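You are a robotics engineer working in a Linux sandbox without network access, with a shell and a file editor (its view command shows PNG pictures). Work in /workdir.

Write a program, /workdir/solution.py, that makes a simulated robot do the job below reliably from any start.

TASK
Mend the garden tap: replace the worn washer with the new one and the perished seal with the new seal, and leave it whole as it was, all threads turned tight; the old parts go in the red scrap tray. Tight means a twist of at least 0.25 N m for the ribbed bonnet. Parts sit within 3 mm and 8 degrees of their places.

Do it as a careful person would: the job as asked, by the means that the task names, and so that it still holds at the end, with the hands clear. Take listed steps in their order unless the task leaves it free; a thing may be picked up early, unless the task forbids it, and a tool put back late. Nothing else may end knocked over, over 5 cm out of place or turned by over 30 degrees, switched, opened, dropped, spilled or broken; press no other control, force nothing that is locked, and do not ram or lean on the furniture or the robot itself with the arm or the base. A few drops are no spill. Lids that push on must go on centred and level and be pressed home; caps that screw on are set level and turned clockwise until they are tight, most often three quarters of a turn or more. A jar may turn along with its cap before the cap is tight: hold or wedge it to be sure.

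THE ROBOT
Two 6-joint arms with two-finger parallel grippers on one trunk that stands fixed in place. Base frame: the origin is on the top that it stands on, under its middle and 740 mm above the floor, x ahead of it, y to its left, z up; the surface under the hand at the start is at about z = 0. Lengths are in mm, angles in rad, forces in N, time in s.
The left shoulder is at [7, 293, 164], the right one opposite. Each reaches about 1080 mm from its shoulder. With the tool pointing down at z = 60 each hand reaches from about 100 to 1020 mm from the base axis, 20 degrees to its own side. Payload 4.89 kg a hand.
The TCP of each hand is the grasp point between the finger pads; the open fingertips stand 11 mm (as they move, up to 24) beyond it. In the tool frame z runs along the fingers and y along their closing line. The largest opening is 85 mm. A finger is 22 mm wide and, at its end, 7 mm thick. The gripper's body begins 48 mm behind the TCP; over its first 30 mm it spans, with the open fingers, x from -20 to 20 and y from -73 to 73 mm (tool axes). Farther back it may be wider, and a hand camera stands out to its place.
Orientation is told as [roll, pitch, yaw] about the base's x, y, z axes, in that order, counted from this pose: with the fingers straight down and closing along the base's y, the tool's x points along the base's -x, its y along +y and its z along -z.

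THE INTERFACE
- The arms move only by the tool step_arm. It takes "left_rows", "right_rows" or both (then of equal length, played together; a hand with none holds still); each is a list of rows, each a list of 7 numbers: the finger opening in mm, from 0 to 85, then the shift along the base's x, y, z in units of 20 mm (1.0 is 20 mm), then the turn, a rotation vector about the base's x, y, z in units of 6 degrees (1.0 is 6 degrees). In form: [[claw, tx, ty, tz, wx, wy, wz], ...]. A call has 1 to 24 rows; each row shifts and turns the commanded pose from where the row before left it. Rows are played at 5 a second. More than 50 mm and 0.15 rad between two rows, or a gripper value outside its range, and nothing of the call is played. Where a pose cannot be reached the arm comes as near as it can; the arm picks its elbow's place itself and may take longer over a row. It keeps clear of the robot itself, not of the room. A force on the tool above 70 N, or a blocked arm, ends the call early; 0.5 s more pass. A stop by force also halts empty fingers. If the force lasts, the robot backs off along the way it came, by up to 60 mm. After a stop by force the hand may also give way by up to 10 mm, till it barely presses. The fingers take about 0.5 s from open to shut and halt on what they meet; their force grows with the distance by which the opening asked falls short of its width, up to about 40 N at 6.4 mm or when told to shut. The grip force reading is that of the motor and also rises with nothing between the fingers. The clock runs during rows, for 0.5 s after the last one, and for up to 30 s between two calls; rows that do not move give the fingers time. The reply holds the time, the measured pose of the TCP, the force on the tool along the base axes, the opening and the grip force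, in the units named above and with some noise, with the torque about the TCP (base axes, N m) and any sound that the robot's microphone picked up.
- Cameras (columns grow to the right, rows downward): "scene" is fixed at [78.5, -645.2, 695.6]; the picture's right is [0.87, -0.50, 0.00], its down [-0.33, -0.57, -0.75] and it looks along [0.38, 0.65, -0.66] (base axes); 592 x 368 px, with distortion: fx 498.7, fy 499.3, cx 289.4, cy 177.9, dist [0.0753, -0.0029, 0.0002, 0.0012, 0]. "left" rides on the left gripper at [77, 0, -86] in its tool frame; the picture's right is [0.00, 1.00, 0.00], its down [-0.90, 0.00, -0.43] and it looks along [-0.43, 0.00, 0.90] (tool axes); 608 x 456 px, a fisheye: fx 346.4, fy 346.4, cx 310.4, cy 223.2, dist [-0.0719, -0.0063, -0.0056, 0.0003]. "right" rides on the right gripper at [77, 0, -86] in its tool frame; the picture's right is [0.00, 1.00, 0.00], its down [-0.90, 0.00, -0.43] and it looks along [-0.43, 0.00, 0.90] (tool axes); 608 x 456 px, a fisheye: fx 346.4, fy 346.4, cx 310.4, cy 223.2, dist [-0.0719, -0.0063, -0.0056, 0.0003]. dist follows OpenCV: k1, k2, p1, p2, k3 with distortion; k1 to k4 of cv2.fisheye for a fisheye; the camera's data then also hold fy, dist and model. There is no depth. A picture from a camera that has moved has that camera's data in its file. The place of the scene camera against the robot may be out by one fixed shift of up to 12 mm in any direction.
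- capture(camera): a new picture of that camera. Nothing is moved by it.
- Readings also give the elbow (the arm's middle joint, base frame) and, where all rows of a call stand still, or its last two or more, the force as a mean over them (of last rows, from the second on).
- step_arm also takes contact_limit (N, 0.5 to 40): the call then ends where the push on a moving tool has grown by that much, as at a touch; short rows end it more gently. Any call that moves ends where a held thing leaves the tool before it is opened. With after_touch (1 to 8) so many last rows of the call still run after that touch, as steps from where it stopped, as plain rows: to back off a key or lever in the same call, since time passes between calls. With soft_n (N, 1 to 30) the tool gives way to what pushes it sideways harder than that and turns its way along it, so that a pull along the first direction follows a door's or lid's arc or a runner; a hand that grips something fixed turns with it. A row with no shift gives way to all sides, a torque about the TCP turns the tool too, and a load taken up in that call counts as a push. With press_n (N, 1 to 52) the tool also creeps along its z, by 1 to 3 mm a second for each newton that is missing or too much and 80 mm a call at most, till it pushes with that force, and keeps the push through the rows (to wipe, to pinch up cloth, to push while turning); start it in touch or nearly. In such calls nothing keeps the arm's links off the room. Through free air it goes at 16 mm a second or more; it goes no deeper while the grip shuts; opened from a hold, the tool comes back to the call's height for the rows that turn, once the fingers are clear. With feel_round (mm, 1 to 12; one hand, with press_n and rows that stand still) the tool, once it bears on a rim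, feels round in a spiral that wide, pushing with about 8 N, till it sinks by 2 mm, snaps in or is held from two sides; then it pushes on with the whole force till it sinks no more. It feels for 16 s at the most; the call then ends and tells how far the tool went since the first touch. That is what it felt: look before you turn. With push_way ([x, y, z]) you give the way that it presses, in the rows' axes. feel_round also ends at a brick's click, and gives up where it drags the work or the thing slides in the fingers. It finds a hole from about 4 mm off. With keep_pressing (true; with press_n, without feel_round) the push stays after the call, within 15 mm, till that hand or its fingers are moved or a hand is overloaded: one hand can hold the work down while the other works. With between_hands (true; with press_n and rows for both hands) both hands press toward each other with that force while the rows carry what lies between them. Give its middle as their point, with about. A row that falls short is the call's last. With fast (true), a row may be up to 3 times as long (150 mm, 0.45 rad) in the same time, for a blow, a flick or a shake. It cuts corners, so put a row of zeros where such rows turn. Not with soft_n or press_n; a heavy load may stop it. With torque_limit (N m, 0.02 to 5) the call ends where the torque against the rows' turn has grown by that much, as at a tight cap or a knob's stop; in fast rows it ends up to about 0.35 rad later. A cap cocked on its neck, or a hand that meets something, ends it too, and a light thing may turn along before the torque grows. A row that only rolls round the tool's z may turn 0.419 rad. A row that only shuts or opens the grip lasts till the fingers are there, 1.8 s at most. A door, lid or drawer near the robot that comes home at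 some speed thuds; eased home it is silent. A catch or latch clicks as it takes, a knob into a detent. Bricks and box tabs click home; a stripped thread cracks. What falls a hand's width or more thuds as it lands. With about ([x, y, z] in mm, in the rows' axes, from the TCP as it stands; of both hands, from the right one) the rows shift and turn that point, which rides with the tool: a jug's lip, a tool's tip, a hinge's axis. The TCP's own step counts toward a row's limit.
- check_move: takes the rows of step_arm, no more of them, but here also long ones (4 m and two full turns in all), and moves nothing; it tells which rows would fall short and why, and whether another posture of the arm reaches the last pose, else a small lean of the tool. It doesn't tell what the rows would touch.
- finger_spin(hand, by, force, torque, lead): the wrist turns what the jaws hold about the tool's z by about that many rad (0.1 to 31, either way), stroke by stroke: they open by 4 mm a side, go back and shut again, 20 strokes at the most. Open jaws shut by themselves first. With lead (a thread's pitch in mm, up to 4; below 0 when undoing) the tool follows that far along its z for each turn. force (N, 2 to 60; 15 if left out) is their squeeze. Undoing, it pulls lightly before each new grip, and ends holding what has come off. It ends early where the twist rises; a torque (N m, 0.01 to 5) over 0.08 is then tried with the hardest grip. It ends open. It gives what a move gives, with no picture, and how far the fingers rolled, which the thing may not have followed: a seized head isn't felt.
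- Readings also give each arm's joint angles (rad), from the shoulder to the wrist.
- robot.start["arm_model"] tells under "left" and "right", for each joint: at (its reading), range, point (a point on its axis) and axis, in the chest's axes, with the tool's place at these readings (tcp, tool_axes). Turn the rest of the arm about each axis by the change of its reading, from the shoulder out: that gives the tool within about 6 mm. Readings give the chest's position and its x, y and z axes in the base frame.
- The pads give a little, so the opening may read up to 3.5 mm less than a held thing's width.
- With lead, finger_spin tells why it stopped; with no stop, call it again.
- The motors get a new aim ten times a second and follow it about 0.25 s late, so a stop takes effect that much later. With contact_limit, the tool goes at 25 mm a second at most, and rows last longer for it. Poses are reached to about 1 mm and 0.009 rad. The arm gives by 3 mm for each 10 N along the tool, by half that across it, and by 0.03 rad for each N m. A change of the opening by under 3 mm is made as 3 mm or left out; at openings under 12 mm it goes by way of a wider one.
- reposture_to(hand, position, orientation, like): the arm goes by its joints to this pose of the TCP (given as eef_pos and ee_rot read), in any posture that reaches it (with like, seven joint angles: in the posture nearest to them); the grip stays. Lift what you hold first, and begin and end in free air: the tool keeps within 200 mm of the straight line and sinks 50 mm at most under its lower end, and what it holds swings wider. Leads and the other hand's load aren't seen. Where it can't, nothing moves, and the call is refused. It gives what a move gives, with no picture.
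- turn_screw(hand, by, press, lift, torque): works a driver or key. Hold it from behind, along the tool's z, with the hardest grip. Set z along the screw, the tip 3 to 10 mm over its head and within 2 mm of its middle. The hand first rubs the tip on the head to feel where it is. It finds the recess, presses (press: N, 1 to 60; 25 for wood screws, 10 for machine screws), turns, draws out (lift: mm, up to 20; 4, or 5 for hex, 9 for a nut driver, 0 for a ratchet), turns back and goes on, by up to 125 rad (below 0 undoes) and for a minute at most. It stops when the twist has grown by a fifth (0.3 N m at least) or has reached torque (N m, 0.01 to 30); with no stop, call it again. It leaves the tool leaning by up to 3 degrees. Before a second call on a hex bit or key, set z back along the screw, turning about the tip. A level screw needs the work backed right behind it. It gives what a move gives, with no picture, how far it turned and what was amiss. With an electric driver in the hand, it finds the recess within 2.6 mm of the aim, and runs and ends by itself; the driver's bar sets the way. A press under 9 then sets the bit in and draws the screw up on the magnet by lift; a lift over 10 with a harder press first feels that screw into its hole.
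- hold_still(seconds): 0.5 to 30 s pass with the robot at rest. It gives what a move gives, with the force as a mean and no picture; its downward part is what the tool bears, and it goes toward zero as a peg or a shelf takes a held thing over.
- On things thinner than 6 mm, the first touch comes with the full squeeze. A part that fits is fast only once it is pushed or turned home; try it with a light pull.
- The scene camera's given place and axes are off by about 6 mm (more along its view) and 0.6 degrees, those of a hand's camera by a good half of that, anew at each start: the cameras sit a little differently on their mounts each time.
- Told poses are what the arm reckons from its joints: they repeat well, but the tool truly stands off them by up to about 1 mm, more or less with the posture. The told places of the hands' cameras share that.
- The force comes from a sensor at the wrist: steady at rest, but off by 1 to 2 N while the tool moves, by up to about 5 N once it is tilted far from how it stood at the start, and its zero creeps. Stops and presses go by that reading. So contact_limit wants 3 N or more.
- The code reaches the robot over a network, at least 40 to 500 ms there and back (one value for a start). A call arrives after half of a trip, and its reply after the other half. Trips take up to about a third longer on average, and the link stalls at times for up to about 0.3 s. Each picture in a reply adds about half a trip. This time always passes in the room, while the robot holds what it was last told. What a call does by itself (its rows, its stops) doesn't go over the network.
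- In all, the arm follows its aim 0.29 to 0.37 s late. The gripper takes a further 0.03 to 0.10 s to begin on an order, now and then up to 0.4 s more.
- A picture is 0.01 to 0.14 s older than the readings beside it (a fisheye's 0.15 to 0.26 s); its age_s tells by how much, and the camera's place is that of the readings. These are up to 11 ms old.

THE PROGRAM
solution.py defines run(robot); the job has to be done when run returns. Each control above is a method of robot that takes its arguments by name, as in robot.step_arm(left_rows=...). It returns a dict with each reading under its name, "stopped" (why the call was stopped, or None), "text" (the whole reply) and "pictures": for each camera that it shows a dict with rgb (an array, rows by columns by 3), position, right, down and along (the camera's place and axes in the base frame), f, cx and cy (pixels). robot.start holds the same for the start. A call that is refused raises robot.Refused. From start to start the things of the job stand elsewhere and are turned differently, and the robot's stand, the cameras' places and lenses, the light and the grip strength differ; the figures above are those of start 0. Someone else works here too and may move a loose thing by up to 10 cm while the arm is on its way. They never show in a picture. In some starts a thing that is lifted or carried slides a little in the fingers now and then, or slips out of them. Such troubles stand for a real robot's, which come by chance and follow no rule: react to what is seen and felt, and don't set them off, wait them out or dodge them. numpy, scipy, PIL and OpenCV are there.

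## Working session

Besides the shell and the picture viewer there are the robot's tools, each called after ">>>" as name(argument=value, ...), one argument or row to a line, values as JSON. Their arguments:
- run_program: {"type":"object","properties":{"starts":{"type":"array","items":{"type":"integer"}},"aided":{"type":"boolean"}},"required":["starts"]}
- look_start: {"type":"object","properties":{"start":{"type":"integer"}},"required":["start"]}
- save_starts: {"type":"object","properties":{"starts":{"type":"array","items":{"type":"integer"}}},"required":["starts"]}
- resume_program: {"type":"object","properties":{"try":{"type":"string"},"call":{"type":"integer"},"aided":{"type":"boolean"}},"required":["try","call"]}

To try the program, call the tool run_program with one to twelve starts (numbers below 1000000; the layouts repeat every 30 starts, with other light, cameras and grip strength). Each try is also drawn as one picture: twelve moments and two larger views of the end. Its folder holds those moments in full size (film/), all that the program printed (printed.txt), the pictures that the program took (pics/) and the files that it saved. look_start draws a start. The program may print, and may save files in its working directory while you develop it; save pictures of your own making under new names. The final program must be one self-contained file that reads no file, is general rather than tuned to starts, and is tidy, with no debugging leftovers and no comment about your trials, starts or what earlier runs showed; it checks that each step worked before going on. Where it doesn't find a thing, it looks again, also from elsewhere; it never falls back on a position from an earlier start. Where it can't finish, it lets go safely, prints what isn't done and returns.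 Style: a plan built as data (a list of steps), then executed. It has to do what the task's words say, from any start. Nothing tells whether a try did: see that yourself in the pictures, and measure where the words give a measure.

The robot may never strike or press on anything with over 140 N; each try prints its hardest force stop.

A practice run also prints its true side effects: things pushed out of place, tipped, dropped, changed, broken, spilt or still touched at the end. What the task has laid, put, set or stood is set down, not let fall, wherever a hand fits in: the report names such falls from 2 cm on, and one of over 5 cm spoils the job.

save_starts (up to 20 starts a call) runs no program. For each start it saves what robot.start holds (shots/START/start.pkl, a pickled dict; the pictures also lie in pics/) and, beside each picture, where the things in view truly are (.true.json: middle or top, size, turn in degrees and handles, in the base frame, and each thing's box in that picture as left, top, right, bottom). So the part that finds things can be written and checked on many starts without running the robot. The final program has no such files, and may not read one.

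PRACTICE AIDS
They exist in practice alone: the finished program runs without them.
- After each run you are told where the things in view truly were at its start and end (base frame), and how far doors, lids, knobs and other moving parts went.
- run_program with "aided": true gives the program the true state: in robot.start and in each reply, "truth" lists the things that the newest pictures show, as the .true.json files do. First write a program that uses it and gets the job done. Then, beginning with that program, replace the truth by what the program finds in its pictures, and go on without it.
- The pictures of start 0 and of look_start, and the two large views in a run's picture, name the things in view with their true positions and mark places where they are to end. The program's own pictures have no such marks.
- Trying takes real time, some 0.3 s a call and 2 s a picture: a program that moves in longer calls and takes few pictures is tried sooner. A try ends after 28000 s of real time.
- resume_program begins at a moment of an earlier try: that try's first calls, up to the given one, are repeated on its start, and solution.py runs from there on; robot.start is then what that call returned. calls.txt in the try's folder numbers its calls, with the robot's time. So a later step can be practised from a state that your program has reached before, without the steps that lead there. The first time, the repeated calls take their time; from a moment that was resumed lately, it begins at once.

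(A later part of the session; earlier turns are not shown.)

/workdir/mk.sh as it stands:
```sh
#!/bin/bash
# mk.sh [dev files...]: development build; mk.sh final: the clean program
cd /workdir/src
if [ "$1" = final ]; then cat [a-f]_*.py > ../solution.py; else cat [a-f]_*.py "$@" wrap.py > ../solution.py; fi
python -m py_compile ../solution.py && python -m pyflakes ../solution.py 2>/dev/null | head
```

```bash
cd /workdir && cat src/d_bench.py
```

```text
# -------------------------------------------------------------------------------------- bench

CELL = 4.0
GRID = np.moveaxis(np.mgrid[0:680:CELL, -560:480:CELL, 0:1][..., 0], 0, -1)
VANTAGES = [((330, -190), 0.0), ((190, -170), 0.0), ((200, 130), 0.0), ((330, 110), 0.0)]
MORE_VANTAGES = [((300, -60), 3.0), ((320, -330), 0.0), ((260, -160), -1.6), ((280, 60), 1.6), ((450, -40), 0.0)]
OVERHEAD, LEAFLET_TOP = 330.0, 275.0
WRIST = 224.0         # how far the wrist is behind the TCP
INNER_REACH = 248.0   # how close it can come to the arm's base
LEAN_CAMERA_UP, LEAN_CAMERA_DOWN = 1.0, 0.7
LEANS = np.linspace(-LEAN_CAMERA_DOWN, LEAN_CAMERA_DOWN, 5)


def sample(chart, points):
    cells = (np.asarray(points)[..., :2] - GRID[0, 0, :2]) / CELL
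    return ndimage.map_coordinates(chart, np.moveaxis(np.atleast_2d(cells), -1, 0), order=1, mode="nearest")


def sideways(lean, yaw):
    """How much a hand leans along the line on which its fingers close."""
    return (lean @ unit(yaw + np.pi / 2)) ** 2


def hand_balls(goal, opening):
    """Spheres (x, y, z, radius) that hold the hand and its camera in a pose."""
    half = opening / 2
    finger = [(0, half + 4, 10 - fingertip(opening), 10), (0, half + 7, 5, 13),
              (0, half + 18, 30, 15), (0, half / 2 + 36, 60, 19)]
    body = [(0, 0, 75, 35), (0, 0, 125, 45), (-45, 0, 105, 25), (-77, 0, 98, 28)]
    balls = np.array(finger + [(x, -y, z, radius) for x, y, z, radius in finger] + body, float)
    return np.column_stack([goal[:3] + turn_of(goal).apply(balls[:, :3]), balls[:, 3]])


def arm_balls(goal, base):
    """Spheres that hold the wrist's links and the forearm when the hand is in a pose."""
    axis = leaning(goal[4:]).apply(UP)
    wrist = goal[:3] + WRIST * axis
    hinge = unit(bearing(wrist - base) + np.arccos(min(133 / apart(wrist, base), 1.0)))
    link = np.cross(hinge, axis)
    joint = wrist - 100 * link / np.linalg.norm(link)
    end = joint - 133 * hinge
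    span = at(base, 164.0) - end
    bend = np.arccos(np.clip((span @ span + 392 ** 2 - 425 ** 2) / (2 * 392 * np.linalg.norm(span)), -1, 1))
    forearm = Rotation.from_rotvec(hinge * bend).apply(span / np.linalg.norm(span))
    centres = [wrist - 50 * axis, wrist, joint, (joint + end) / 2, end, end + 80 * forearm, end + 160 * forearm]
    return np.column_stack([centres, [50, 62, 62, 55, 62, 48, 48]])


class Bench:
    """What is known of the bench, and how the hand gets about and looks at things."""

    def __init__(self, robot):
        self.robot = robot
        self.hand = Hand(robot, "right")
        self.base = at(robot.start["arm_model"]["right"]["point"][0], 0.0)
        self.parts = tap_parts()
        self.mount = np.zeros(6)
        self.tap = self.heading = self.home = self.across = self.tray = self.tray_way = self.bobbin = None
        self.free = self.room = None
        self.held = self.held_foot = self.held_axis = None
        self.balked = []

    # -- what stands where

    def on_tap(self, part):
        """Whether the part is in the tap, or was dropped over it and has not been seen since."""
        return part.place == "tap" or part.place == "lost" and part.foot[2] > 60

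    def lose(self, part, point):
        """Notes that a part went astray near a point; if that is by the tap, it may have fallen into it."""
        part.place, part.axis = "lost", UP
        part.foot = at(self.tap, part.loose) if apart(point, self.tap) < 48 else at(point, 0.0)

    def tap_top(self):
        tops = [part.foot[2] + part.shape.height for part in self.parts.values() if self.on_tap(part)]
        return max(tops + [NECK_RIM + 6])

    def cruise(self):
        """The height at which fingers and load pass over the tap."""
        return self.tap_top() + 22.0 + max(26.0, self.held.grip + 4 if self.held else 0.0)

    def floor_at(self, point):
        """The height of what a thing rests on at this point."""
        if apart(point, self.bobbin) < 12:
            return BOBBIN_TOP
        if within(point, self.tray, self.tray_way, (63, 43)):
            return TRAY_FLOOR
        board = self.tap + np.mean(BOARD_ENDS) * unit(self.heading)
        return BOARD_TOP if within(point, board, self.heading, (np.ptp(BOARD_ENDS) / 2, BOARD_HALF_WIDTH)) else 0.0

    def on_bobbin(self, part):
        """Whether a part is on the bobbin, or rests so high that the bobbin must have been moved there."""
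        floor = self.floor_at(part.foot)
        return floor == BOBBIN_TOP or part.foot[2] - part.shape.rise(tilt_of(part.axis)) > floor + 12

    def backdrops(self):
        """Pieces that hold the wooden things, and the tray."""
        if self.bobbin is None:
            return [], []
        board = block(self.tap, self.heading, BOARD_ENDS, BOARD_HALF_WIDTH, (0, BOARD_TOP))
        tray = block(self.tray, self.tray_way, (-66, 66), 46, (0, TRAY_RIM))
        return [board, at(self.bobbin, BOBBIN_PLATE / 2) + 45 * ROUND], [tray]

    def clutter(self, but):
        """Pieces that hold the tap and all parts but one."""
        pieces = [*BODY.pieces(self.tap, UP, None), block(self.tap, self.heading, (-68, 0), 9, (34, 80)),
                  block(self.tap, self.heading, (0, 110), 13, (56, 84))]
        for part in self.parts.values():
            if part is not but and part.place not in ("lost", "hand"):
                pieces += list(part.shape.pieces(part.foot, part.axis, at(part.foot, OVERHEAD)))
        return pieces

    def obstacles(self, but):
        """Spheres that hold the tap, the edges of board and tray, the bobbin block and all parts but one."""
        balls = [(*at(self.tap, z), 22) for z in np.arange(20, self.tap_top() - 15, 12)]
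        balls += [(*at(self.tap + d * unit(self.heading), z), 18) for d in range(-55, 111, 15) for z in (30, 68)]
        along, across = unit(self.tray_way), unit(self.tray_way + np.pi / 2)
        rim = [*product(np.linspace(-64, 64, 14), (-44, 44)), *product((-64, 64), range(-40, 41, 10))]
        balls += [(*at(self.tray + a * along + b * across, TRAY_RIM - 5), 5) for a, b in rim]
        if but.foot[2] < 60 and self.floor_at(but.foot) != BOARD_TOP:
            along, across = unit(self.heading), (BOARD_HALF_WIDTH - 5) * unit(self.heading + np.pi / 2)
            edges = product(np.arange(*BOARD_ENDS, 10) + 4, (1, -1))
            balls += [(*at(self.tap + a * along + b * across, 5), 5) for a, b in edges]
        if apart(but.foot, self.bobbin) > 20:
            balls.append((*at(self.bobbin, -12), 40))
        for part in self.parts.values():
            if apart(part.foot, but.foot) > 8 and part.place in ("bench", "tray") and isinstance(part.shape, Lathe):
                heights = np.arange(5, part.shape.height, 15)
                balls += [(*(part.foot + part.axis * height), part.shape.radius) for height in heights]
        return np.array(balls, float)

    def chart(self, views):
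        """Maps how far each point of the bench is from anything (free) and from anything tall (room)."""
        def votes(colour):
            return np.sum([view.shows(colour, GRID) for view in views], axis=0)

        lit = np.sum([view.read(~view.mask("dark"), GRID) for view in views], axis=0)
        behind = GRID[..., 0] > self.tap[0] + 70
        leaflet = ndimage.binary_opening(votes("bare") <= lit / 2, np.ones((11, 11))) & behind
        bare = (votes("bare") > 0) & ~leaflet
        self.free = CELL * ndimage.distance_transform_edt(bare)
        along = (GRID - self.tap) @ unit(self.heading)
        board = (np.abs(along - 32) < 115) & (np.abs((GRID - self.tap) @ unit(self.heading + np.pi / 2)) < 55)
        tray = grow(ndimage.binary_opening(votes("red") > lit / 2, np.ones((7, 7))), 5)
        islands, _ = ndimage.label(ndimage.binary_opening(~bare & ~board & ~tray, iterations=2, border_value=1))
        coast = np.unique([*islands[0], *islands[-1], *islands[:, 0], *islands[:, -1]])
        tall = np.isin(islands, coast[coast > 0])
        self.room = CELL * (ndimage.distance_transform_edt(~tall) - ndimage.distance_transform_edt(tall))

    # -- reach and clearance

    def mid_yaw(self, point):
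        """The yaw in the middle of the wrist's range over this point."""
        return bearing(point - self.base) - np.arcsin(min(127.0 / apart(point, self.base), 0.9))

    def yaws(self, point, first=0.0, every=np.pi / 12):
        """The yaws that the wrist has over a point, out of those that are so far apart."""
        yaws = first + every * np.arange(-40, 41)
        return yaws[np.abs(yaws - self.mid_yaw(point)) < 2.85]

    def lean_at(self, point):
        """Close to the arm's base the wrist has to lean outwards."""
        lean = np.clip((INNER_REACH - apart(point, self.base)) / (WRIST + 18), 0.0, 0.6)
        return tipped(unit(bearing(point - self.base)), lean)

    def gaps(self, balls, part):
        """How far each sphere is from the tall things and from everything but one part."""
        obstacles = self.obstacles(part)
        low = (np.linalg.norm(balls[..., None, :3] - obstacles[:, :3], axis=-1) - obstacles[:, 3]).min(axis=-1)
        tall = np.maximum(sample(self.room, balls) + 0.25 * balls[..., 2], balls[..., 2] - LEAFLET_TOP)
        return np.minimum(low, tall) - balls[..., 3]

    def crowding(self, goals, part):
        """For each pose of the hand at work on a part, how close the hand and the arm come to other things."""
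        hand = self.gaps(np.array([hand_balls(goal, self.hand.opening) for goal in goals]), part)
        balls = np.array([arm_balls(goal, self.base) for goal in goals])
        arm = np.minimum(np.where(balls[..., 0] > 280, self.gaps(balls, part), np.inf), balls[..., 2] - balls[..., 3])
        tight = np.maximum(16.0 - hand, 0.0) ** 2 + 20 * np.maximum(2.0 - hand, 0.0) ** 2
        return tight.sum(axis=1) + 40 * np.sum(np.maximum(15.0 - arm, 0.0) ** 2, axis=1)

    def balks(self, goal):
        """How often a grip has failed with the fingers placed much as in this pose."""
        turns = [(turn_of(goal).inv() * turn_of(other)).as_matrix() for other in self.balked if apart(goal, other) < 25]
        return sum(turn[1, 1] ** 2 + turn[2, 2] ** 2 > 1.8 for turn in turns)

    def straddles(self, goal):
        """Whether the fingers would have the tray's wall between them."""
        tips = goal[:3] + turn_of(goal).apply([(0, side * self.hand.opening / 2, -24) for side in (1, -1)])
        return tips[0, 2] < TRAY_RIM and sum(within(tip, self.tray, self.tray_way, (65, 45)) for tip in tips) == 1

    def cramp(self, goal):
        """By how much the wrist is too close to the arm's base in a pose."""
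        return max(INNER_REACH - 12 - apart(goal[:3] + WRIST * leaning(goal[4:]).apply(UP), self.base), 0.0)

    def costs(self, options, part):
        """What speaks against each option; an option is a penalty and one pose or more."""
        crowding = iter(self.crowding([goal for _, *goals in options for goal in goals], part))
        return [penalty + 2500 * self.balks(goals[0]) + 9000 * self.straddles(goals[0])
                + sum(next(crowding) + 2000 * self.cramp(goal) for goal in goals) for penalty, *goals in options]

    def choose(self, options, part):
        """The first pose of the best option that is in reach."""
        for _, *goals in (options[index] for index in np.argsort(self.costs(options, part))[:60]):
            if all(self.hand.reaches(*self.route(goal), shifted(goal, -6 * UP)) for goal in goals):
                return goals[0]
        if part is not self.held:
            part.place, self.balked = "lost", [goals[0], goals[0]]
        raise Trouble(f"no pose for the {part.name} is in reach")

    def route(self, goal):
        """Waypoints: up, across and down, and over the top of anything tall on the way."""
        start = self.hand.aim
        if apart(goal, start) < 15 and np.abs(goal[3:] - start[3:]).max() < 0.3:
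            return [goal]
        height = self.cruise()
        if self.room is not None:
            room = sample(self.room, np.linspace(start, goal, 30))
            height = OVERHEAD if room.min() < min(30.0, room[0] - 5, room[-1] - 5) else height
        return [at_height(end, height) for end in (start, goal) if end[2] < height - 1] + [goal]

    # -- moving

    def go(self, goal, rest=1):
        poses = [self.hand.aim]
        for corner in self.route(goal):
            only_rolls = np.abs(np.delete(corner - poses[-1], 3) * [1, 1, 1, 100, 100]).max() < 0.8
            poses += line(poses[-1], corner, swing=0.39 if only_rolls else 0.14)
        arrived = self.hand.play(poses[1:] + [goal] * rest, free=True)
        self.check_hold()
        if not arrived and (self.hand.stopped or np.linalg.norm(self.hand.point - goal[:3]) > 3):
            raise Trouble("the arm did not get there")

    def align(self, goal):
        """Goes to a pose and takes out what is left of the arm's own error."""
        self.go(goal)
        for _ in range(2):
            if apart(self.hand.point, goal) > 0.45:
                self.hand.aim[:2] = self.hand.point[:2]
                self.hand.move(goal, rest=1)

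    def descend(self, goal, limit=3.0, slow=12.0):
        """Comes down to a pose, slowly at the end; tells whether it met something on the way."""
        way = goal[:3] - self.hand.aim[:3]
        near = shifted(goal, -way * min(1.0, slow / max(np.linalg.norm(way), 1e-6)))
        self.hand.play(line(self.hand.aim, near, step=5.0) + line(near, goal, step=1.5), contact_limit=limit)
        self.check_hold()
        return bool(self.hand.stopped)

    def feel_down(self, goal, part):
        """Comes down to a pose from high up, very slowly where it is crowded; tells whether it met something."""
        self.align(at_height(goal, self.cruise()))
        return self.descend(goal, slow=70.0 if self.crowding([goal], part)[0] > 300 else 12.0)

    def rise(self):
        """Goes up to the cruising height; where the arm is too folded for that, the hand straightens on the way."""
        goal = at_height(self.hand.aim, self.cruise())
        if self.hand.aim[2] < goal[2] and np.hypot(*goal[4:]) > 0.2 and not self.hand.reaches(goal):
            self.hand.move(pose(goal[:3], goal[3], self.lean_at(goal[:3])), step=15.0)
            self.check_hold()
        elif self.hand.aim[2] < goal[2]:
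            self.go(goal, rest=0)

    def check_hold(self):
        """Notices when the held part has slipped; if the jaws have caught it anew, it is set down."""
        part, hand = self.held, self.hand
        least = part.width - part.shape.give - 1 if part else 0.0
        if part and (hand.width < least or "left the tool" in hand.text):
            foot = self.in_hand()[0]
            hand.grip(0.0)
            if hand.width < least:
                self.held = None
                self.lose(part, foot)
                if hand.width > 2.5:
                    self.descend(at_height(hand.aim, 20.0))
                hand.grip(part.opening)
                raise Trouble(f"the {part.name} slipped out of the fingers")
< truncated lines 279-435 >
...d_foot), turn, yaw)

    def release(self, place, opening=None):
        """Lets go of the held part and lifts the fingers clear of it."""
        part, (foot, axis) = self.held, self.in_hand()
        tilt = min(part.shape.rests, key=lambda rest: abs(rest - tilt_of(axis)))
        part.foot = at(self.tap, part.seat) if place == "tap" else at(foot, self.floor_at(foot) + part.shape.rise(tilt))
        part.axis, part.place, part.twist = tipped(unit(bearing(axis)), tilt), place, part.twist + self.hand.pose[3]
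        self.held = None
        if place == "lost":
            self.lose(part, foot)
        self.hand.grip(opening or part.opening)
        self.hand.lift(max(part.foot[2] + part.shape.height + 32 - self.hand.aim[2], 20.0), step=10.0)

    def grasp_in_tap(self, part, yaw):
        goal = pose(part.foot + part.grip * UP, yaw)
        self.rise()
        self.hand.opening = part.opening
        self.align(at_height(goal, self.tap_top() + 32))
        return not self.descend(goal, limit=5.0, slow=2.0) and self.grasp(part)

    def draw_out(self):
        """Pulls the held part slowly up, clear of the tap."""
        part = self.held
        self.hand.lift(self.tap_top() + 6 - self.in_hand()[0][2], step=4.0)
        self.check_hold()
        if self.hand.force[2] < -8:
            self.release("tap")
            raise Trouble(f"the {part.name} does not come off")

    def pick_up(self, part, just_seen=False):
        """Grips a part that stands upright; tells whether it is in hand."""
        def astride(yaw):
            return pose(part.foot + (part.grip - 20) * UP + 20 * lean, yaw, lean)

        def penalty(yaw):
            return 5 * abs(wrap(yaw - part.twist - self.heading, np.pi)) + 2 * abs(yaw) + 4000 * sideways(lean, yaw)

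        lean, self.hand.opening = self.lean_at(part.foot), part.opening
        goal = self.choose([(penalty(yaw), astride(yaw)) for yaw in self.yaws(part.foot)], part)
        self.go(at_height(goal, part.foot[2] + max(part.shape.height + 62, 105)))
        if not self.sight(part) and not just_seen:
            return False
        goal = astride(goal[3])
        self.align(at_height(goal, part.foot[2] + part.shape.height + 36))
        part.place = "lost"
        if self.descend(goal, limit=4.0, slow=4.0):
            self.balked.append(goal)
            return False
        return self.grasp(part)

    def aslant(self, part, foot, axis, way, lean, yaw):
        """The pose for gripping a toppled part by its waist, with the hand leaning towards a direction."""
        waist, hand_axis = foot + part.waist * axis, tipped(unit(way), lean)
        lowest = foot[2] - part.shape.rise(tilt_of(axis)) + 11 * np.sin(lean) + 1.0
        tip = at(waist - 10 * np.sin(lean) * unit(way), max(lowest, waist[2] - 5))
        return pose(tip + fingertip(part.width) * hand_axis, yaw, hand_axis)

    def turn_up(self, part):
        """Grips a toppled part aslant, so that leaning back stands it up; or carries it to where that can be done."""
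        leans = [(0, LEAN_CAMERA_UP, 0.0), (20, LEAN_CAMERA_DOWN, np.pi), (1500, 0.0, 0.0), (1500, 0.0, np.pi)]
        leans += [(1800, lean, flip) for lean in (-0.35, 0.35) for flip in (0.0, np.pi)]
        ways = [bearing(part.axis)] if tilt_of(part.axis) < 2.7 else np.arange(12) * FLAT
        self.rise()
        self.hand.opening = part.opening
        options = [(penalty, self.aslant(part, part.foot, part.axis, way, lean, yaw)) for way in ways
                   for penalty, lean, flip in leans for yaw in self.yaws(part.foot, way + flip, 2 * np.pi)]
        if self.feel_down(self.choose(options, part), part):
            self.hand.lift(1.5)
        if self.grasp(part):
            self.hand.lift(20.0, step=5.0)
            self.check_hold()
            self.rise()
            self.put_aside()
        part.place = "lost"

    def ways_round(self, part):
        """Options for getting the fingers round a part, whichever way it lies."""
        middle, supple = part.foot + part.axis * part.shape.height / 2, isinstance(part.shape, Ring)
        sides = 2 if 0 < part.shape.height < self.hand.opening - 8 else 1
        floor = max(self.floor_at(middle), middle[2] - 7 if middle[2] > 60 else 0.0)
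        facing = part.axis * np.copysign(1.0, part.axis[2]) if supple and floor < 50 else self.lean_at(middle)
        for yaw, lean in product(self.yaws(middle, bearing(part.axis)), LEANS):
            oblique = (tilt_of(part.axis) > 0.3) * abs(np.sin(sides * (yaw - bearing(part.axis))))
            axis = tipped(unit(yaw), lean)
            penalty = 700 * np.linalg.norm(axis - facing) + 3000 / sides * oblique + 3 * abs(yaw)
            for aside in (-6.5 * np.sign(lean),) if supple else (0.0, 5.0, -5.0):
                tip = at(middle + aside * unit(yaw), floor + 1 + 11 * abs(np.sin(lean)))
                yield penalty + 30 * abs(aside), pose(tip + fingertip(self.hand.opening - 14) * axis, yaw, axis)

    def ways_to_nip(self, seal):
        """Options for nipping the top of a seal that stands steeply."""
        for yaw, lean in product(self.yaws(seal.foot, bearing(seal.axis) + np.pi / 2, np.pi), LEANS):
            axis = tipped(unit(yaw), lean)
            spoke = axis - (axis @ seal.axis) * seal.axis
            top = seal.foot + seal.shape.middle * spoke / np.linalg.norm(spoke)
            yield 700 * abs(lean) + 3 * abs(yaw), pose(top + (fingertip(seal.opening) - 8) * axis, yaw, axis)

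    def winkle_out(self, part):
        """Takes a part in a tight corner any way that the fingers fit, and lays it on a bare spot."""
        def options(opening):
            hand.opening = opening
            return list(self.ways_to_nip(part) if steep else self.ways_round(part))

        hand, supple, across = self.hand, isinstance(part.shape, Ring), 2 * part.shape.radius
        steep = supple and abs(part.axis[2]) < 0.7
        thinnest = 2.0 if supple else 2 * part.shape.outline[:, 0].min() - 1.5
        self.rise()
        openings = [part.opening] if steep else [across + 14, max(across, part.shape.height) + 14]
        opening = min(openings, key=lambda opening: min(self.costs(options(opening), part)) + 5 * opening)
        goal = self.choose(options(opening), part)
        back, part.place = 40 * leaning(goal[4:]).apply(UP), "lost"
        self.balked.append(goal)
        if self.feel_down(shifted(goal, back), part):
            return
        if self.descend(goal):
            hand.lift(1.5)
        hand.grip(31.0 if supple and not steep else 0.0, rows=3)
        low = hand.aim
        if hand.width < thinnest or hand.touches(shifted(low, back), step=5.0, limit=10.0) or hand.width < thinnest:
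            hand.touches(low, step=5.0)
            hand.grip(opening)
            hand.touches(shifted(low, back), step=5.0, limit=10.0)
            return
        extent = part.shape.pieces(part.foot, part.axis, at(part.foot, OVERHEAD))
        hang = max(fingertip(hand.width), np.max((low[:3] - extent) @ back) / np.linalg.norm(back))
        self.held = load = replace(part, grip=hang + 10, width=hand.width, opening=opening)
        self.held_foot, self.held_axis = -hang * UP, UP
        self.rise()
        self.put_aside()
        self.lose(part, load.foot)

    def locate(self, part):
        """Finds a part; if it cannot be gripped as it lies, first moves a part that is in the way, or else itself."""
        views = self.search(part)
        for move in range(3):
            propped = isinstance(part.shape, Ring) and abs(part.axis[2]) < 0.85 and part.place != "tray"
            failures = sum(apart(goal, part.foot) < 70 for goal in self.balked)
            stuck = not move and failures > 1 and (part.toppled or not self.on_bobbin(part))
            if not (stuck or propped or part.foot[2] > 60):
                break
            beside = [other for other in self.parts.values() if other is not part and other.place == "bench"
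                      and isinstance(other.shape, Lathe) and not other.toppled and apart(other.foot, part.foot) < 55]
            spot = part.foot
            if beside and self.pick_up(beside[0]):
                self.put_aside()
            else:
                self.winkle_out(part)
            views = self.search(part, spot)
        return views

    def fetch(self, part):
        """Takes a part in hand, upright, from wherever it is."""
        for _ in range(8):
            if self.on_tap(part) and self.grasp_in_tap(part, self.across):
                self.draw_out()
                return
            views = self.locate(part) if part.place in ("tap", "lost") or part.toppled else []
            if part.toppled:
                self.turn_up(part)
            elif self.pick_up(part, just_seen=bool(views)):
                return
        raise Trouble(f"the {part.name} could not be picked up")

    def take_by_wall(self, seal, flats=0.0):
        """Feels for what a seal lies on, with one finger inside it, and shuts on its wall where that stands highest.

        On the board it may lie under the pipe; there the hand can reach in aslant."""
        def astride(way, yaw, slant):
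            lean = tipped(unit(yaw), slant) if slant else self.lean_at(seal.foot)
            tip = seal.foot + 14 * unit(way) - 9 * slant * unit(yaw) + 7 * abs(slant) * UP
            penalty = 3 * abs(yaw) + 3000 * seal.axis @ unit(way) + 1000 * sideways(lean, yaw) + 2000 * abs(slant)
            return penalty, pose(tip + fingertip(seal.opening) * lean, yaw, lean)

        hand, on_board = self.hand, self.floor_at(seal.foot) == BOARD_TOP
        slants, hand.opening = (0.0, LEAN_CAMERA_DOWN, -LEAN_CAMERA_DOWN) if on_board else (0.0,), seal.opening
        goal = self.choose([astride(way, yaw, slant) for way in flats + FLAT * (np.arange(12) + 0.5)
                            for yaw in self.yaws(seal.foot, way + np.pi / 2, np.pi) for slant in slants], seal)
        back, seal.place = 50 * leaning(goal[4:]).apply(UP) if on_board else 25 * UP, "lost"
        if not on_board and self.crowding([goal], seal)[0] < 300:
            self.align(shifted(goal, 20 * UP))
        elif not self.feel_down(shifted(goal, back), seal):
            self.descend(shifted(goal, 8 * UP))
        if self.descend(shifted(goal, -12 * UP), slow=20.0):
            hand.lift(0.5)
        if self.grasp(seal):
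            self.held_foot[1] = np.sign(self.held_foot[1]) * (seal.shape.middle - seal.shape.cord)
        hand.move(shifted(hand.aim, back), step=5.0)
        self.check_hold()
        return self.held is seal

    def free_spots(self, count):
        """Bare places near the tap with room for the hand all round, the best first."""
        def lack(have, want):
            return 10 * np.maximum(want - have, 0.0)

        def away(point):
            return np.linalg.norm(GRID - at(point, 0.0), axis=2)

        cost = away(self.tap) + lack(self.free, 52) + lack(self.room, 80)
        cost += lack(away(self.base), 290) + lack(GRID[..., 0], 120)
        taken = [part.foot for part in self.parts.values() if part.place == "bench"]
        for point, distance in [(foot, 85) for foot in taken] + [(self.bobbin, 110), (self.tray, 125), (self.tap, 105)]:
            cost += lack(away(point), distance)
        for _ in range(count):
            spot = GRID[np.unravel_index(np.argmin(cost), cost.shape)].copy()
            cost += lack(away(spot), 80)
            yield spot

    def over(self, spot):
        """Carries the held part over a spot; gives the pose that sets it down there."""
        options = [(5 * abs(yaw), self.carrying(spot, yaw, self.lean_at(spot))) for yaw in self.yaws(spot)]
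        goal = self.choose(options, self.held)
        self.go(at_height(goal, self.cruise()))
        return goal

    def set_down(self, goal, place):
        self.go(shifted(goal, 22 * UP), rest=0)
        if not self.descend(shifted(goal, -20 * UP), slow=23.0):
            raise Trouble(f"the {self.held.name} met nothing to stand on")
        if isinstance(self.held.shape, Ring):
            self.hand.lift(1.5)
        self.release(place)

    def ways_down(self, spot):
        """Options for setting the held part down: upright, or else so that it can be gripped aslant next."""
        part, flip = self.held, np.pi * (self.held_axis[0] < 0)
        back, next_lean = (LEAN_CAMERA_UP, LEAN_CAMERA_DOWN) if flip else (LEAN_CAMERA_DOWN, LEAN_CAMERA_UP)
        least = tilt_of(self.held_axis) - back
        for tilt in [max(rest, least) for rest in part.shape.rests if least - 0.2 < rest < 2.0] or [np.pi]:
            for yaw in self.yaws(spot, every=FLAT):
                foot, axis = at(spot, part.shape.rise(tilt)), tipped(unit(yaw + flip), tilt)
                down = self.carrying(foot, yaw, axis)
                again = [self.aslant(part, foot, axis, yaw + flip, next_lean, yaw)] if tilt > 0.3 else []
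                inwards = sum(leaning(goal[4:]).apply(UP) @ -unit(bearing(spot - self.base)) for goal in [down] + again)
                yield 3000 * tilt + 5 * abs(yaw) + 150 * inwards + apart(spot, self.tap), down, *again

    def put_aside(self):
        """Sets the held part down on a bare spot of the bench."""
        part, spots = self.held, list(self.free_spots(8))
        for _ in range(4):
            options = [(penalty + 15 * rank, *goals) for rank, spot in enumerate(spots)
                       for penalty, *goals in self.ways_down(spot)]
            goal = self.choose(options, part)
            self.go(at_height(goal, self.cruise()))
            view, (foot, axis) = self.look(), self.in_hand()
            spot = spots.pop(np.argmin([apart(spot, foot) for spot in spots]))
            things = np.any([view.mask(colour) for colour in ("warm", "red", "blue", "green")], axis=0)
            things &= ~grow(view.covered(part.shape.pieces(foot, axis, view.origin)), 12)
            if np.mean([view.read(things, spot + radius * ROUND) for radius in range(4, 40, 6)]) < 0.03:
                self.set_down(goal, "bench")
                return
        raise Trouble("no bare spot was found")

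    def put_in_tray(self, offset):
        """Carries the held part over the tray, looks where that is now, sets the part down and sees that it stays."""
        part = self.held
        for _ in range(3):
            goal = self.over(self.tray + offset * unit(self.tray_way))
            views = chain([self.look()], self.views_from([(self.tray, 0.0)] + VANTAGES + MORE_VANTAGES))
            found = next(filter(None, map(tray_in, views)), None)
            if found is None:
                break
            moved = apart(found[0], self.tray)
            self.tray, self.tray_way = found[0], self.tray_way + wrap(found[1] - self.tray_way, np.pi)
            if moved < 5:
                self.set_down(goal, "tray")
                self.go(pose(at(part.foot, 120.0), self.hand.aim[3]))
                if not self.sight(part):
                    self.search(part)
                return
        raise Trouble("the scrap tray is not to be seen")
```

```bash
cd /workdir && ./mk.sh && grep -n "def grasp" -A16 src/d_bench.py | head -40; grep -n "TIGHT\b.*=\|^LEAD\|LEAD,\|TIGHT," src/*.py | head
```

```text
414:    def grasp(self, part):
415-        """Shuts the jaws on a part; tells whether it is in them."""
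416-        hand = self.hand
417-        hand.grip(0.0)
418-        if abs(hand.width - part.width) > part.shape.give:
419-            hand.grip(part.opening)
420-            self.balked.append(hand.aim)
421-            return False
422-        self.balked.clear()
423-        self.held, part.place = part, "hand"
424-        self.held_foot, self.held_axis = hand.turn.inv().apply([part.foot - hand.point, part.axis])
425-        if isinstance(part.shape, Lathe):
426-            self.held_foot[1] = self.held_axis[1] = 0.0
427-            self.held_axis /= np.linalg.norm(self.held_axis)
428-        part.twist -= hand.pose[3]
429-        return True
430-
--
449:    def grasp_in_tap(self, part, yaw):
450-        goal = pose(part.foot + part.grip * UP, yaw)
451-        self.rise()
452-        self.hand.opening = part.opening
453-        self.align(at_height(goal, self.tap_top() + 32))
454-        return not self.descend(goal, limit=5.0, slow=2.0) and self.grasp(part)
455-
456-    def draw_out(self):
457-        """Pulls the held part slowly up, clear of the tap."""
458-        part = self.held
459-        self.hand.lift(self.tap_top() + 6 - self.in_hand()[0][2], step=4.0)
460-        self.check_hold()
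461-        if self.hand.force[2] < -8:
462-            self.release("tap")
463-            raise Trouble(f"the {part.name} does not come off")
464-
465-    def pick_up(self, part, just_seen=False):
src/c_parts.py:9:LEAD = 2.0 / (2 * np.pi)   # the bonnet's travel for each rad
src/c_parts.py:10:TIGHT = 0.42               # the twist (N m) that the bonnet is tightened to
```

>>> run_program(
  starts=[582,584,588],
  aided=true,
)

```text
start 582: the program ran to its end; ended at 1415 s after 694 calls; force stops 0; side effects: tap seal worn was dropped, not set down; picture: runs/100_start582/film.png
truly, at the start (base frame, mm): new washer middle [359.0, -17.0, 16.0], turned -109.0 degrees; new seal middle [387.0, -167.0, 21.0], turned -63.0 degrees; ribbed bonnet middle [268.0, 0.0, 110.0], turned -90.0 degrees; blue handwheel middle [268.0, 0.0, 152.0], turned -90.0 degrees; perished seal middle [268.0, 0.0, 90.0], turned -90.0 degrees; tap scrap top [288.0, 250.0, 4.0], turned -90.0 degrees; single bobbin block middle [387.0, -167.0, 11.0], turned -63.0 degrees; garden tap leaflet middle [598.0, 31.0, 133.0], turned -94.0 degrees; lid middle [678.0, 480.0, 153.0], turned -90.0 degrees; steel parts dish middle [648.0, -520.0, 21.0], turned -90.0 degrees
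truly, at the end (base frame, mm): new washer middle [359.0, -17.0, 16.0], turned -109.0 degrees; new seal middle [382.0, -167.0, 22.0], turned -64.0 degrees; brass spindle middle [359.0, 68.0, 30.0], turned 0.0 degrees; ribbed bonnet middle [176.0, -56.0, 19.0], turned 120.0 degrees; blue handwheel middle [168.0, 33.0, 11.0], turned -30.0 degrees; worn washer middle [289.0, 279.0, 20.0], turned 0.0 degrees; perished seal middle [168.0, 392.0, 2.0], turned 13.0 degrees; tap scrap top [288.0, 250.0, 4.0], turned -90.0 degrees; garden tap leaflet middle [598.0, 31.0, 133.0], turned -94.0 degrees; single bobbin block middle [387.0, -167.0, 11.0], turned -63.0 degrees
put the perished seal in the scrap tray: the old seal slipped out of the fingers
put the perished seal in the scrap tray: the old seal is not to be seen
put the perished seal in the scrap tray: the old seal is not to be seen
put the perished seal in the scrap tray: the old seal is not to be seen
put the perished seal in the scrap tray: the old seal is not to be seen
put the perished seal in the scrap tray: the old seal is not to be seen
Not done: put the perished seal in the scrap tray; hang the new seal on the neck; put in the new washer; lay the new seal on its seat; put the spindle back; screw the bonnet on tight; press the handwheel on; take the hand clear

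start 584: the program ran to its end; ended at 627 s after 378 calls; force stops 0; side effects: none; picture: runs/100_start584/film.png
truly, at the start (base frame, mm): new washer middle [472.0, -76.0, 16.0], turned 128.0 degrees; new seal middle [305.0, -138.0, 21.0], turned -90.0 degrees; ribbed bonnet middle [268.0, 0.0, 110.0], turned -90.0 degrees; blue handwheel middle [268.0, 0.0, 152.0], turned -90.0 degrees; perished seal middle [268.0, 0.0, 90.0], turned -90.0 degrees; tap scrap top [288.0, 250.0, 4.0], turned -90.0 degrees; garden tap leaflet middle [611.0, -72.0, 133.0], turned -87.0 degrees; red scrap tray middle [288.0, 250.0, 11.0], turned -90.0 degrees; single bobbin block middle [305.0, -138.0, 11.0], turned -90.0 degrees
truly, at the end (base frame, mm): new washer middle [268.0, 0.0, 104.0], turned 155.0 degrees; new seal middle [267.0, 1.0, 90.0], turned 180.0 degrees; ribbed bonnet middle [268.0, 0.0, 110.0], turned -114.0 degrees; blue handwheel middle [269.0, 0.0, 152.0], turned -90.0 degrees; worn washer middle [289.0, 279.0, 20.0], turned 0.0 degrees; perished seal middle [289.0, 224.0, 6.0], turned 105.0 degrees; tap scrap top [288.0, 250.0, 4.0], turned -90.0 degrees; single bobbin block middle [310.0, -139.0, 11.0], turned -90.0 degrees; red scrap tray middle [288.0, 250.0, 11.0], turned -90.0 degrees; garden tap leaflet middle [611.0, -72.0, 133.0], turned -87.0 degrees
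find the tap, the tray and the new parts: the tray, the new washer or the new seal is not to be seen
The tap is mended.

start 588: the program ran to its end; ended at 740 s after 380 calls; force stops 0; side effects: none; picture: runs/100_start588/film.png
truly, at the start (base frame, mm): new washer middle [108.0, -96.0, 16.0], turned -71.0 degrees; new seal middle [357.0, -189.0, 21.0], turned -102.0 degrees; ribbed bonnet middle [268.0, 0.0, 110.0], turned -90.0 degrees; blue handwheel middle [268.0, 0.0, 152.0], turned -90.0 degrees; perished seal middle [268.0, 0.0, 90.0], turned -90.0 degrees; tap scrap top [288.0, 250.0, 4.0], turned -90.0 degrees; garden tap leaflet middle [544.0, 98.0, 133.0], turned -88.0 degrees; single bobbin block middle [357.0, -189.0, 11.0], turned -102.0 degrees; lid middle [678.0, 480.0, 153.0], turned -90.0 degrees
truly, at the end (base frame, mm): new washer middle [268.0, 1.0, 104.0], turned 19.0 degrees; new seal middle [268.0, 0.0, 90.0], turned -166.0 degrees; ribbed bonnet middle [268.0, 0.0, 110.0], turned -89.0 degrees; blue handwheel middle [267.0, 1.0, 152.0], turned -89.0 degrees; worn washer middle [287.0, 280.0, 20.0], turned 0.0 degrees; perished seal middle [288.0, 224.0, 6.0], turned 106.0 degrees; tap scrap top [288.0, 250.0, 4.0], turned -90.0 degrees; single bobbin block middle [361.0, -192.0, 11.0], turned -102.0 degrees; garden tap leaflet middle [544.0, 98.0, 133.0], turned -88.0 degrees; red scrap tray middle [288.0, 250.0, 11.0], turned -90.0 degrees
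The tap is mended.
```

```bash
cd /workdir && cp final_v6.py solution.py && ls runs/100_start582 | head -8; f=$(find runs/100_start582 -name log.txt); echo $f; n=$(grep -n "slipped" $f | head -1 | cut -d: -f1); sed -n "$((n-28)),$((n+95))p" $f | cut -c1-210
```

```text
calls.txt
film
film.png
log.txt
p001.pkl
p002.pkl
p003.pkl
p004.pkl
runs/100_start582/log.txt
  #145 step2 t289 [268.0, -0.2, 130.1] [0.003, 0.002, -1.567] F [-0.1, 0.0, 0.0] Tz 0.0 w 30.4  
  #146 step15 t293 [268.3, -0.1, 115.2] [0.002, 0.0, -1.567] F [0.9, 0.4, -0.1] Tz 0.0 w 30.4 {'contact_limit': 8.0} ['stopped in row 15 (right hand): the force on the tool changed by as much as was asked; the 
< press_seal 115.2
  #147 step2 t295 [267.6, -0.6, 119.7] [0.003, 0.002, -1.576] F [0.0, 0.4, -1.1] Tz 0.0 w 46.4  
  #148 step2 t296 [267.5, -0.5, 109.8] [0.003, 0.002, -1.576] F [-0.1, 0.4, -0.5] Tz 0.02 w 46.4  
  #149 step3 t298 [267.6, -0.6, 109.9] [0.003, 0.002, -1.576] F [0.0, 0.2, -0.1] Tz 0.01 w 36.8  
  #150 step4 t300 [267.6, -0.4, 121.1] [0.003, 0.002, -1.576] F [0.1, 0.1, -1.6] Tz 0.01 w 36.8  
  #151 step6 t302 [267.9, 12.6, 118.6] [0.0, -0.441, -1.571] F [-0.5, 0.7, 0.2] Tz 0.05 w 36.8  
  #152 step2 t304 [268.1, 12.7, 118.4] [0.001, -0.443, -1.572] F [-0.8, -0.5, 4.4] Tz 0.05 w 36.8  
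  #153 step2 t306 [268.2, 12.7, 118.3] [0.003, -0.443, -1.572] F [-0.5, 0.6, -0.8] Tz 0.06 w 44.4  
  #154 step1 t307 [268.1, 12.2, 147.4] [-0.002, -0.435, -1.571] F [-0.2, 0.6, -0.1] Tz 0.03 w 44.4  
> pinch_old_seal [] 
  #155 step16 t312 [269.3, -12.0, 140.7] [-0.002, 0.441, 0.003] F [-1.0, 1.3, -0.9] Tz 0.12 w 44.4  
  #156 step9 t314 [268.8, -12.2, 126.7] [-0.002, 0.441, 0.003] F [-0.4, 0.0, -1.0] Tz 0.04 w 44.4 {'contact_limit': 3.0} ['stopped in row 8 (right hand): the force on the tool changed by as much as was asked; t
  #157 step2 t316 [270.3, -12.4, 129.7] [-0.002, 0.441, 0.002] F [-0.4, 1.1, -1.0] Tz 0.09 w 44.4  
> grasp ['old seal'] 
  #158 step2 t317 [270.3, -12.4, 129.6] [-0.002, 0.441, 0.002] F [-0.3, 1.1, -0.9] Tz 0.09 w 3.6  
< grasp True
  #159 step3 t319 [270.5, -11.5, 135.5] [-0.002, 0.441, 0.002] F [-0.4, 0.8, -1.2] Tz 0.07 w 3.6  
  #160 step3 t321 [269.9, -10.7, 155.3] [-0.002, 0.441, 0.002] F [-0.7, 0.5, -1.7] Tz 0.03 w 3.6  
> put_in_tray [-24.0] 
> over [[288.4, 225.29, 4.0]] 
> choose  
  #161 check every row is in reach
< choose [278.86, 236.99, 31.6, 3.67, 0.22, -0.38]
  #162 step24 t326 [275.1, 133.9, 159.8] [-0.101, -0.086, 2.152] F [0.6, -0.1, -0.4] Tz 0.03 w 0.0  ['heard: thud', 'stopped in row 18 (right hand): the held thing left the tool; the commanded pose is now the m
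  #163 step2 t327 [275.3, 133.7, 159.8] [-0.101, -0.087, 2.15] F [0.6, -0.1, -0.7] Tz 0.02 w 0.0  
  #164 step2 t329 [275.3, 133.7, 159.8] [-0.101, -0.087, 2.15] F [0.7, -0.2, -0.6] Tz 0.03 w 18.0  
<! over Trouble('the old seal slipped out of the fingers') 
<! put_in_tray Trouble('the old seal slipped out of the fingers') 
<! scrap_old_seal Trouble('the old seal slipped out of the fingers') 
> recover [] 
> scrap_old_seal [] 
> locate ['old seal'] 
> search ['old seal'] 
> study ['old seal', [258.31, 137.12, 0.0]] 
  #165 check every row is in reach
  #166 step9 t332 [258.5, 137.1, 156.1] [0.002, 0.0, 3.142] F [0.9, 0.0, 0.1] Tz 0.02 w 70.0  
  #167 PIC 20 newwash[359,-17,16] newseal[382,-167,22]/11 spindle[359,68,30] bonnet[176,-56,19] handwhe[168,33,11] worwash[289,279,20] perseal[168,392,2] tray[288,250,11] block[387,-167,11]
  #168 check every row is in reach
  #169 step7 t336 [258.6, 137.1, 156.0] [0.0, 0.0, 1.044] F [0.7, 0.5, -1.5] Tz 0.0 w 70.0  
  #170 PIC 21 newwash[359,-17,16] newseal[382,-167,22]/11 spindle[359,68,30] bonnet[176,-56,19] handwhe[168,33,11] worwash[289,279,20] perseal[168,392,2] tray[288,250,11] block[387,-167,11]
  #171 check every row is in reach
  #172 step7 t340 [258.7, 137.2, 155.9] [0.0, -0.002, -1.049] F [0.4, 1.4, -1.1] Tz 0.01 w 70.0  
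  #173 PIC 22 newwash[359,-17,16] newseal[382,-167,22]/11 spindle[359,68,30] bonnet[176,-56,19] handwhe[168,33,11] worwash[289,279,20] perseal[168,392,2] tray[288,250,11] block[387,-167,11]
> recognise [['View', 'View', 'View'], 'old seal', [258.31, 137.12, 0.0], 0.0] 
< study []
   AT old seal lost [258.31 137.12   0.  ] tilt 0 way 0 [sc 0.32 al 0.92 seen 0.44 ov 0.22]
  #174 step1 t349 [258.7, 137.2, 155.9] [0.0, -0.002, -1.047] F [0.2, 1.4, -0.8] Tz 0.02 w 70.0  
  #175 check every row is in reach
  #176 step9 t352 [258.7, 136.9, 330.7] [0.0, 0.002, 0.004] F [0.5, 0.5, -0.5] Tz 0.0 w 84.8  
  #177 PIC 23 newwash[359,-17,16] newseal[382,-167,22]/11 spindle[359,68,30] bonnet[176,-56,19] handwhe[168,33,11] worwash[289,279,20] perseal[168,392,2] tray[288,250,11]
> study ['old seal', [167.41, 386.15, 0.0]] 
  #178 check right hand would fall short: row 3, 4 (row 3: the arm would meet the other arm; short by 26.0 mm and 0.175 rad; no clear posture reaches the last pose
  #179 check right hand would fall short: row 5 (row 5: the arm would meet the other arm; short by 9.0 mm and 0.0 rad; no clear posture reaches the last pose from 
> recognise [[], 'old seal', [167.41, 386.15, 0.0], 0.0] 
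< study []
   AT old seal lost [258.31 137.12   0.  ] tilt 0 way 0 [sc 0.32 al 0.92 seen 0.44 ov 0.22]
  #180 check every row is in reach
  #181 step9 t357 [329.8, -190.1, 330.5] [0.002, 0.002, 0.004] F [-0.4, 0.8, -0.1] Tz 0.01 w 84.8  
  #182 PIC 24 newwash[359,-17,16] newseal[382,-167,22]/11 spindle[359,68,30] bonnet[176,-56,19] handwhe[168,33,11] worwash[289,279,20] perseal[168,392,2] block[387,-167,11]
  #183 check every row is in reach
  #184 step5 t361 [189.9, -170.7, 329.8] [0.0, 0.002, 0.004] F [0.2, -0.1, -0.8] Tz 0.0 w 84.8  
  #185 PIC 25 newwash[359,-17,16] newseal[382,-167,22]/11 spindle[359,68,30] bonnet[176,-56,19] handwhe[168,33,11] worwash[289,279,20] perseal[168,392,2] block[387,-167,11]
> study ['old seal', [286.84, 180.95, 0.0]] 
  #186 check every row is in reach
  #187 step11 t365 [287.0, 181.5, 135.3] [-0.002, -0.005, -1.051] F [0.4, -0.2, -0.1] Tz -0.01 w 70.0  
  #188 PIC 26 newwash[359,-17,16] newseal[382,-167,22]/11 spindle[359,68,30] bonnet[176,-56,19] handwhe[168,33,11] worwash[289,279,20] perseal[168,392,2] tray[288,250,11] block[387,-167,11]
  #189 check every row is in reach
  #190 step9 t370 [286.8, 181.1, 134.7] [-0.002, 0.0, 1.043] F [-0.2, 0.8, -0.6] Tz 0.02 w 70.0  
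  #191 PIC 27 newwash[359,-17,16] newseal[382,-167,22]/11 spindle[359,68,30] bonnet[176,-56,19] handwhe[168,33,11] worwash[289,279,20] perseal[168,392,2] tray[288,250,11] block[387,-167,11]
  #192 check every row is in reach
  #193 step9 t374 [286.7, 181.0, 135.4] [-0.001, -0.002, 3.142] F [-0.1, -0.2, -0.6] Tz 0.01 w 70.0  
  #194 PIC 28 newwash[359,-17,16] newseal[382,-167,22]/11 spindle[359,68,30] bonnet[176,-56,19] handwhe[168,33,11] worwash[289,279,20] perseal[168,392,2] tray[288,250,11] block[387,-167,11]
> recognise [['View', 'View', 'View'], 'old seal', [286.84, 180.95, 0.0], 0.0] 
< study []
   AT old seal lost [258.31 137.12   0.  ] tilt 0 way 0 [sc 0.03 al 0.99 seen 0.99 ov 0.01]
  #195 step1 t382 [286.6, 180.5, 155.6] [-0.001, -0.002, 3.14] F [0.3, 0.5, -1.5] Tz 0.01 w 70.0  
  #196 check every row is in reach
  #197 step24 t388 [199.0, 130.5, 331.1] [0.005, 0.0, 0.005] F [0.7, 0.6, -0.9] Tz -0.01 w 85.2  
  #198 PIC 29 newwash[359,-17,16] newseal[382,-167,22]/11 spindle[359,68,30] bonnet[176,-56,19] handwhe[168,33,11] worwash[289,279,20] perseal[168,392,2] tray[288,250,11]
> study ['old seal', [272.63, 112.07, 0.0]] 
  #199 check every row is in reach
  #200 step9 t393 [272.3, 112.0, 156.4] [-0.004, 0.005, -1.045] F [-0.1, -0.5, 0.4] Tz 0.01 w 70.0  
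  #201 PIC 30 newwash[359,-17,16] newseal[382,-167,22]/11 spindle[359,68,30] bonnet[176,-56,19] handwhe[168,33,11] worwash[289,279,20] perseal[168,392,2] tray[288,250,11] block[387,-167,11]
  #202 check every row is in reach
  #203 step7 t396 [272.1, 112.0, 156.4] [0.005, 0.002, 1.045] F [0.7, 0.1, -1.2] Tz 0.01 w 70.0  
  #204 PIC 31 newwash[359,-17,16] newseal[382,-167,22]/11 spindle[359,68,30] bonnet[176,-56,19] handwhe[168,33,11] worwash[289,279,20] perseal[168,392,2] tray[288,250,11] block[387,-167,11]
  #205 check every row is in reach
  #206 step7 t400 [272.2, 112.0, 156.1] [0.0, -0.002, -3.14] F [0.7, 0.7, -0.8] Tz -0.01 w 70.0  
  #207 PIC 32 newwash[359,-17,16] newseal[382,-167,22]/11 spindle[359,68,30] bonnet[176,-56,19] handwhe[168,33,11] worwash[289,279,20] perseal[168,392,2] tray[288,250,11] block[387,-167,11]
> recognise [['View', 'View', 'View'], 'old seal', [272.63, 112.07, 0.0], 0.0] 
< study []
   AT old seal lost [258.31 137.12   0.  ] tilt 0 way 0 [sc 0.00 al 0.87 seen 0.11 ov 0.24]
> study ['old seal', [240.95, 224.94, 0.0]] 
  #208 check every row is in reach
  #209 step5 t410 [240.6, 225.0, 135.7] [0.0, -0.002, 3.142] F [0.3, 0.8, -0.5] Tz 0.0 w 70.0  
  #210 PIC 33 newwash[359,-17,16] newseal[382,-167,22]/11 spindle[359,68,30] bonnet[176,-56,19] handwhe[168,33,11] worwash[289,279,20] perseal[168,392,2] tray[288,250,11] block[387,-167,11]
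  #211 check every row is in reach
  #212 step9 t414 [240.5, 224.8, 134.9] [-0.002, -0.002, 1.049] F [0.9, -0.2, -0.7] Tz 0.01 w 70.0  
  #213 PIC 34 newwash[359,-17,16] newseal[382,-167,22]/11 spindle[359,68,30] bonnet[176,-56,19] handwhe[168,33,11] worwash[289,279,20] perseal[168,392,2] tray[288,250,11] block[387,-167,11]
  #214 check every row is in reach
  #215 step9 t418 [240.4, 224.9, 135.1] [-0.002, 0.0, -1.047] F [0.1, 0.4, -0.2] Tz 0.01 w 70.0  
  #216 PIC 35 newwash[359,-17,16] newseal[382,-167,22]/11 spindle[359,68,30] bonnet[176,-56,19] handwhe[168,33,11] worwash[289,279,20] perseal[168,392,2] tray[288,250,11] block[387,-167,11]
> recognise [['View', 'View', 'View'], 'old seal', [240.95, 224.94, 0.0], 0.0] 
< study []
   AT old seal lost [258.31 137.12   0.  ] tilt 0 way 0 [sc 0.04 al 0.99 seen 0.93 ov 0.01]
  #217 step1 t427 [240.4, 224.6, 156.1] [-0.002, 0.0, -1.045] F [0.6, 0.9, -1.5] Tz 0.01 w 70.0  
  #218 check every row is in reach
  #219 step9 t430 [330.1, 110.0, 330.0] [0.005, 0.004, -0.002] F [0.3, 0.9, -1.0] Tz 0.0 w 85.2  
  #220 PIC 36 newwash[359,-17,16] newseal[382,-167,22]/11 spindle[359,68,30] bonnet[176,-56,19] handwhe[168,33,11] worwash[289,279,20] perseal[168,392,2] tray[288,250,11] block[387,-167,11]
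> study ['old seal', [241.59, 271.47, 0.0]] 
  #221 check every row is in reach
  #222 step10 t435 [241.6, 272.1, 134.0] [0.0, -0.003, -1.049] F [0.3, -0.1, -0.4] Tz 0.01 w 70.0  
  #223 PIC 37 newwash[359,-17,16] newseal[382,-167,22]/11 spindle[359,68,30] bonnet[176,-56,19] handwhe[168,33,11] worwash[289,279,20] perseal[168,392,2] tray[288,250,11]
  #224 check every row is in reach
  #225 step9 t439 [241.1, 271.5, 134.5] [-0.002, 0.0, 1.051] F [-0.1, 0.7, -0.4] Tz 0.02 w 70.0  
  #226 PIC 38 newwash[359,-17,16] newseal[382,-167,22]/11 spindle[359,68,30] bonnet[176,-56,19] handwhe[168,33,11] worwash[289,279,20] perseal[168,392,2] tray[288,250,11]
  #227 check every row is in reach
  #228 step9 t443 [241.4, 271.5, 134.9] [0.0, -0.002, 3.142] F [0.2, 0.8, -0.2] Tz 0.01 w 70.0  
  #229 PIC 39 newwash[359,-17,16] newseal[382,-167,22]/11 spindle[359,68,30] bonnet[176,-56,19] handwhe[168,33,11] worwash[289,279,20] perseal[168,392,2] tray[288,250,11]
> recognise [['View', 'View', 'View'], 'old seal', [241.59, 271.47, 0.0], 0.0] 
< study []
   AT old seal lost [258.31 137.12   0.  ] tilt 0 way 0 [sc 0.00 al 0.42 seen 0.11 ov 0.43]
```

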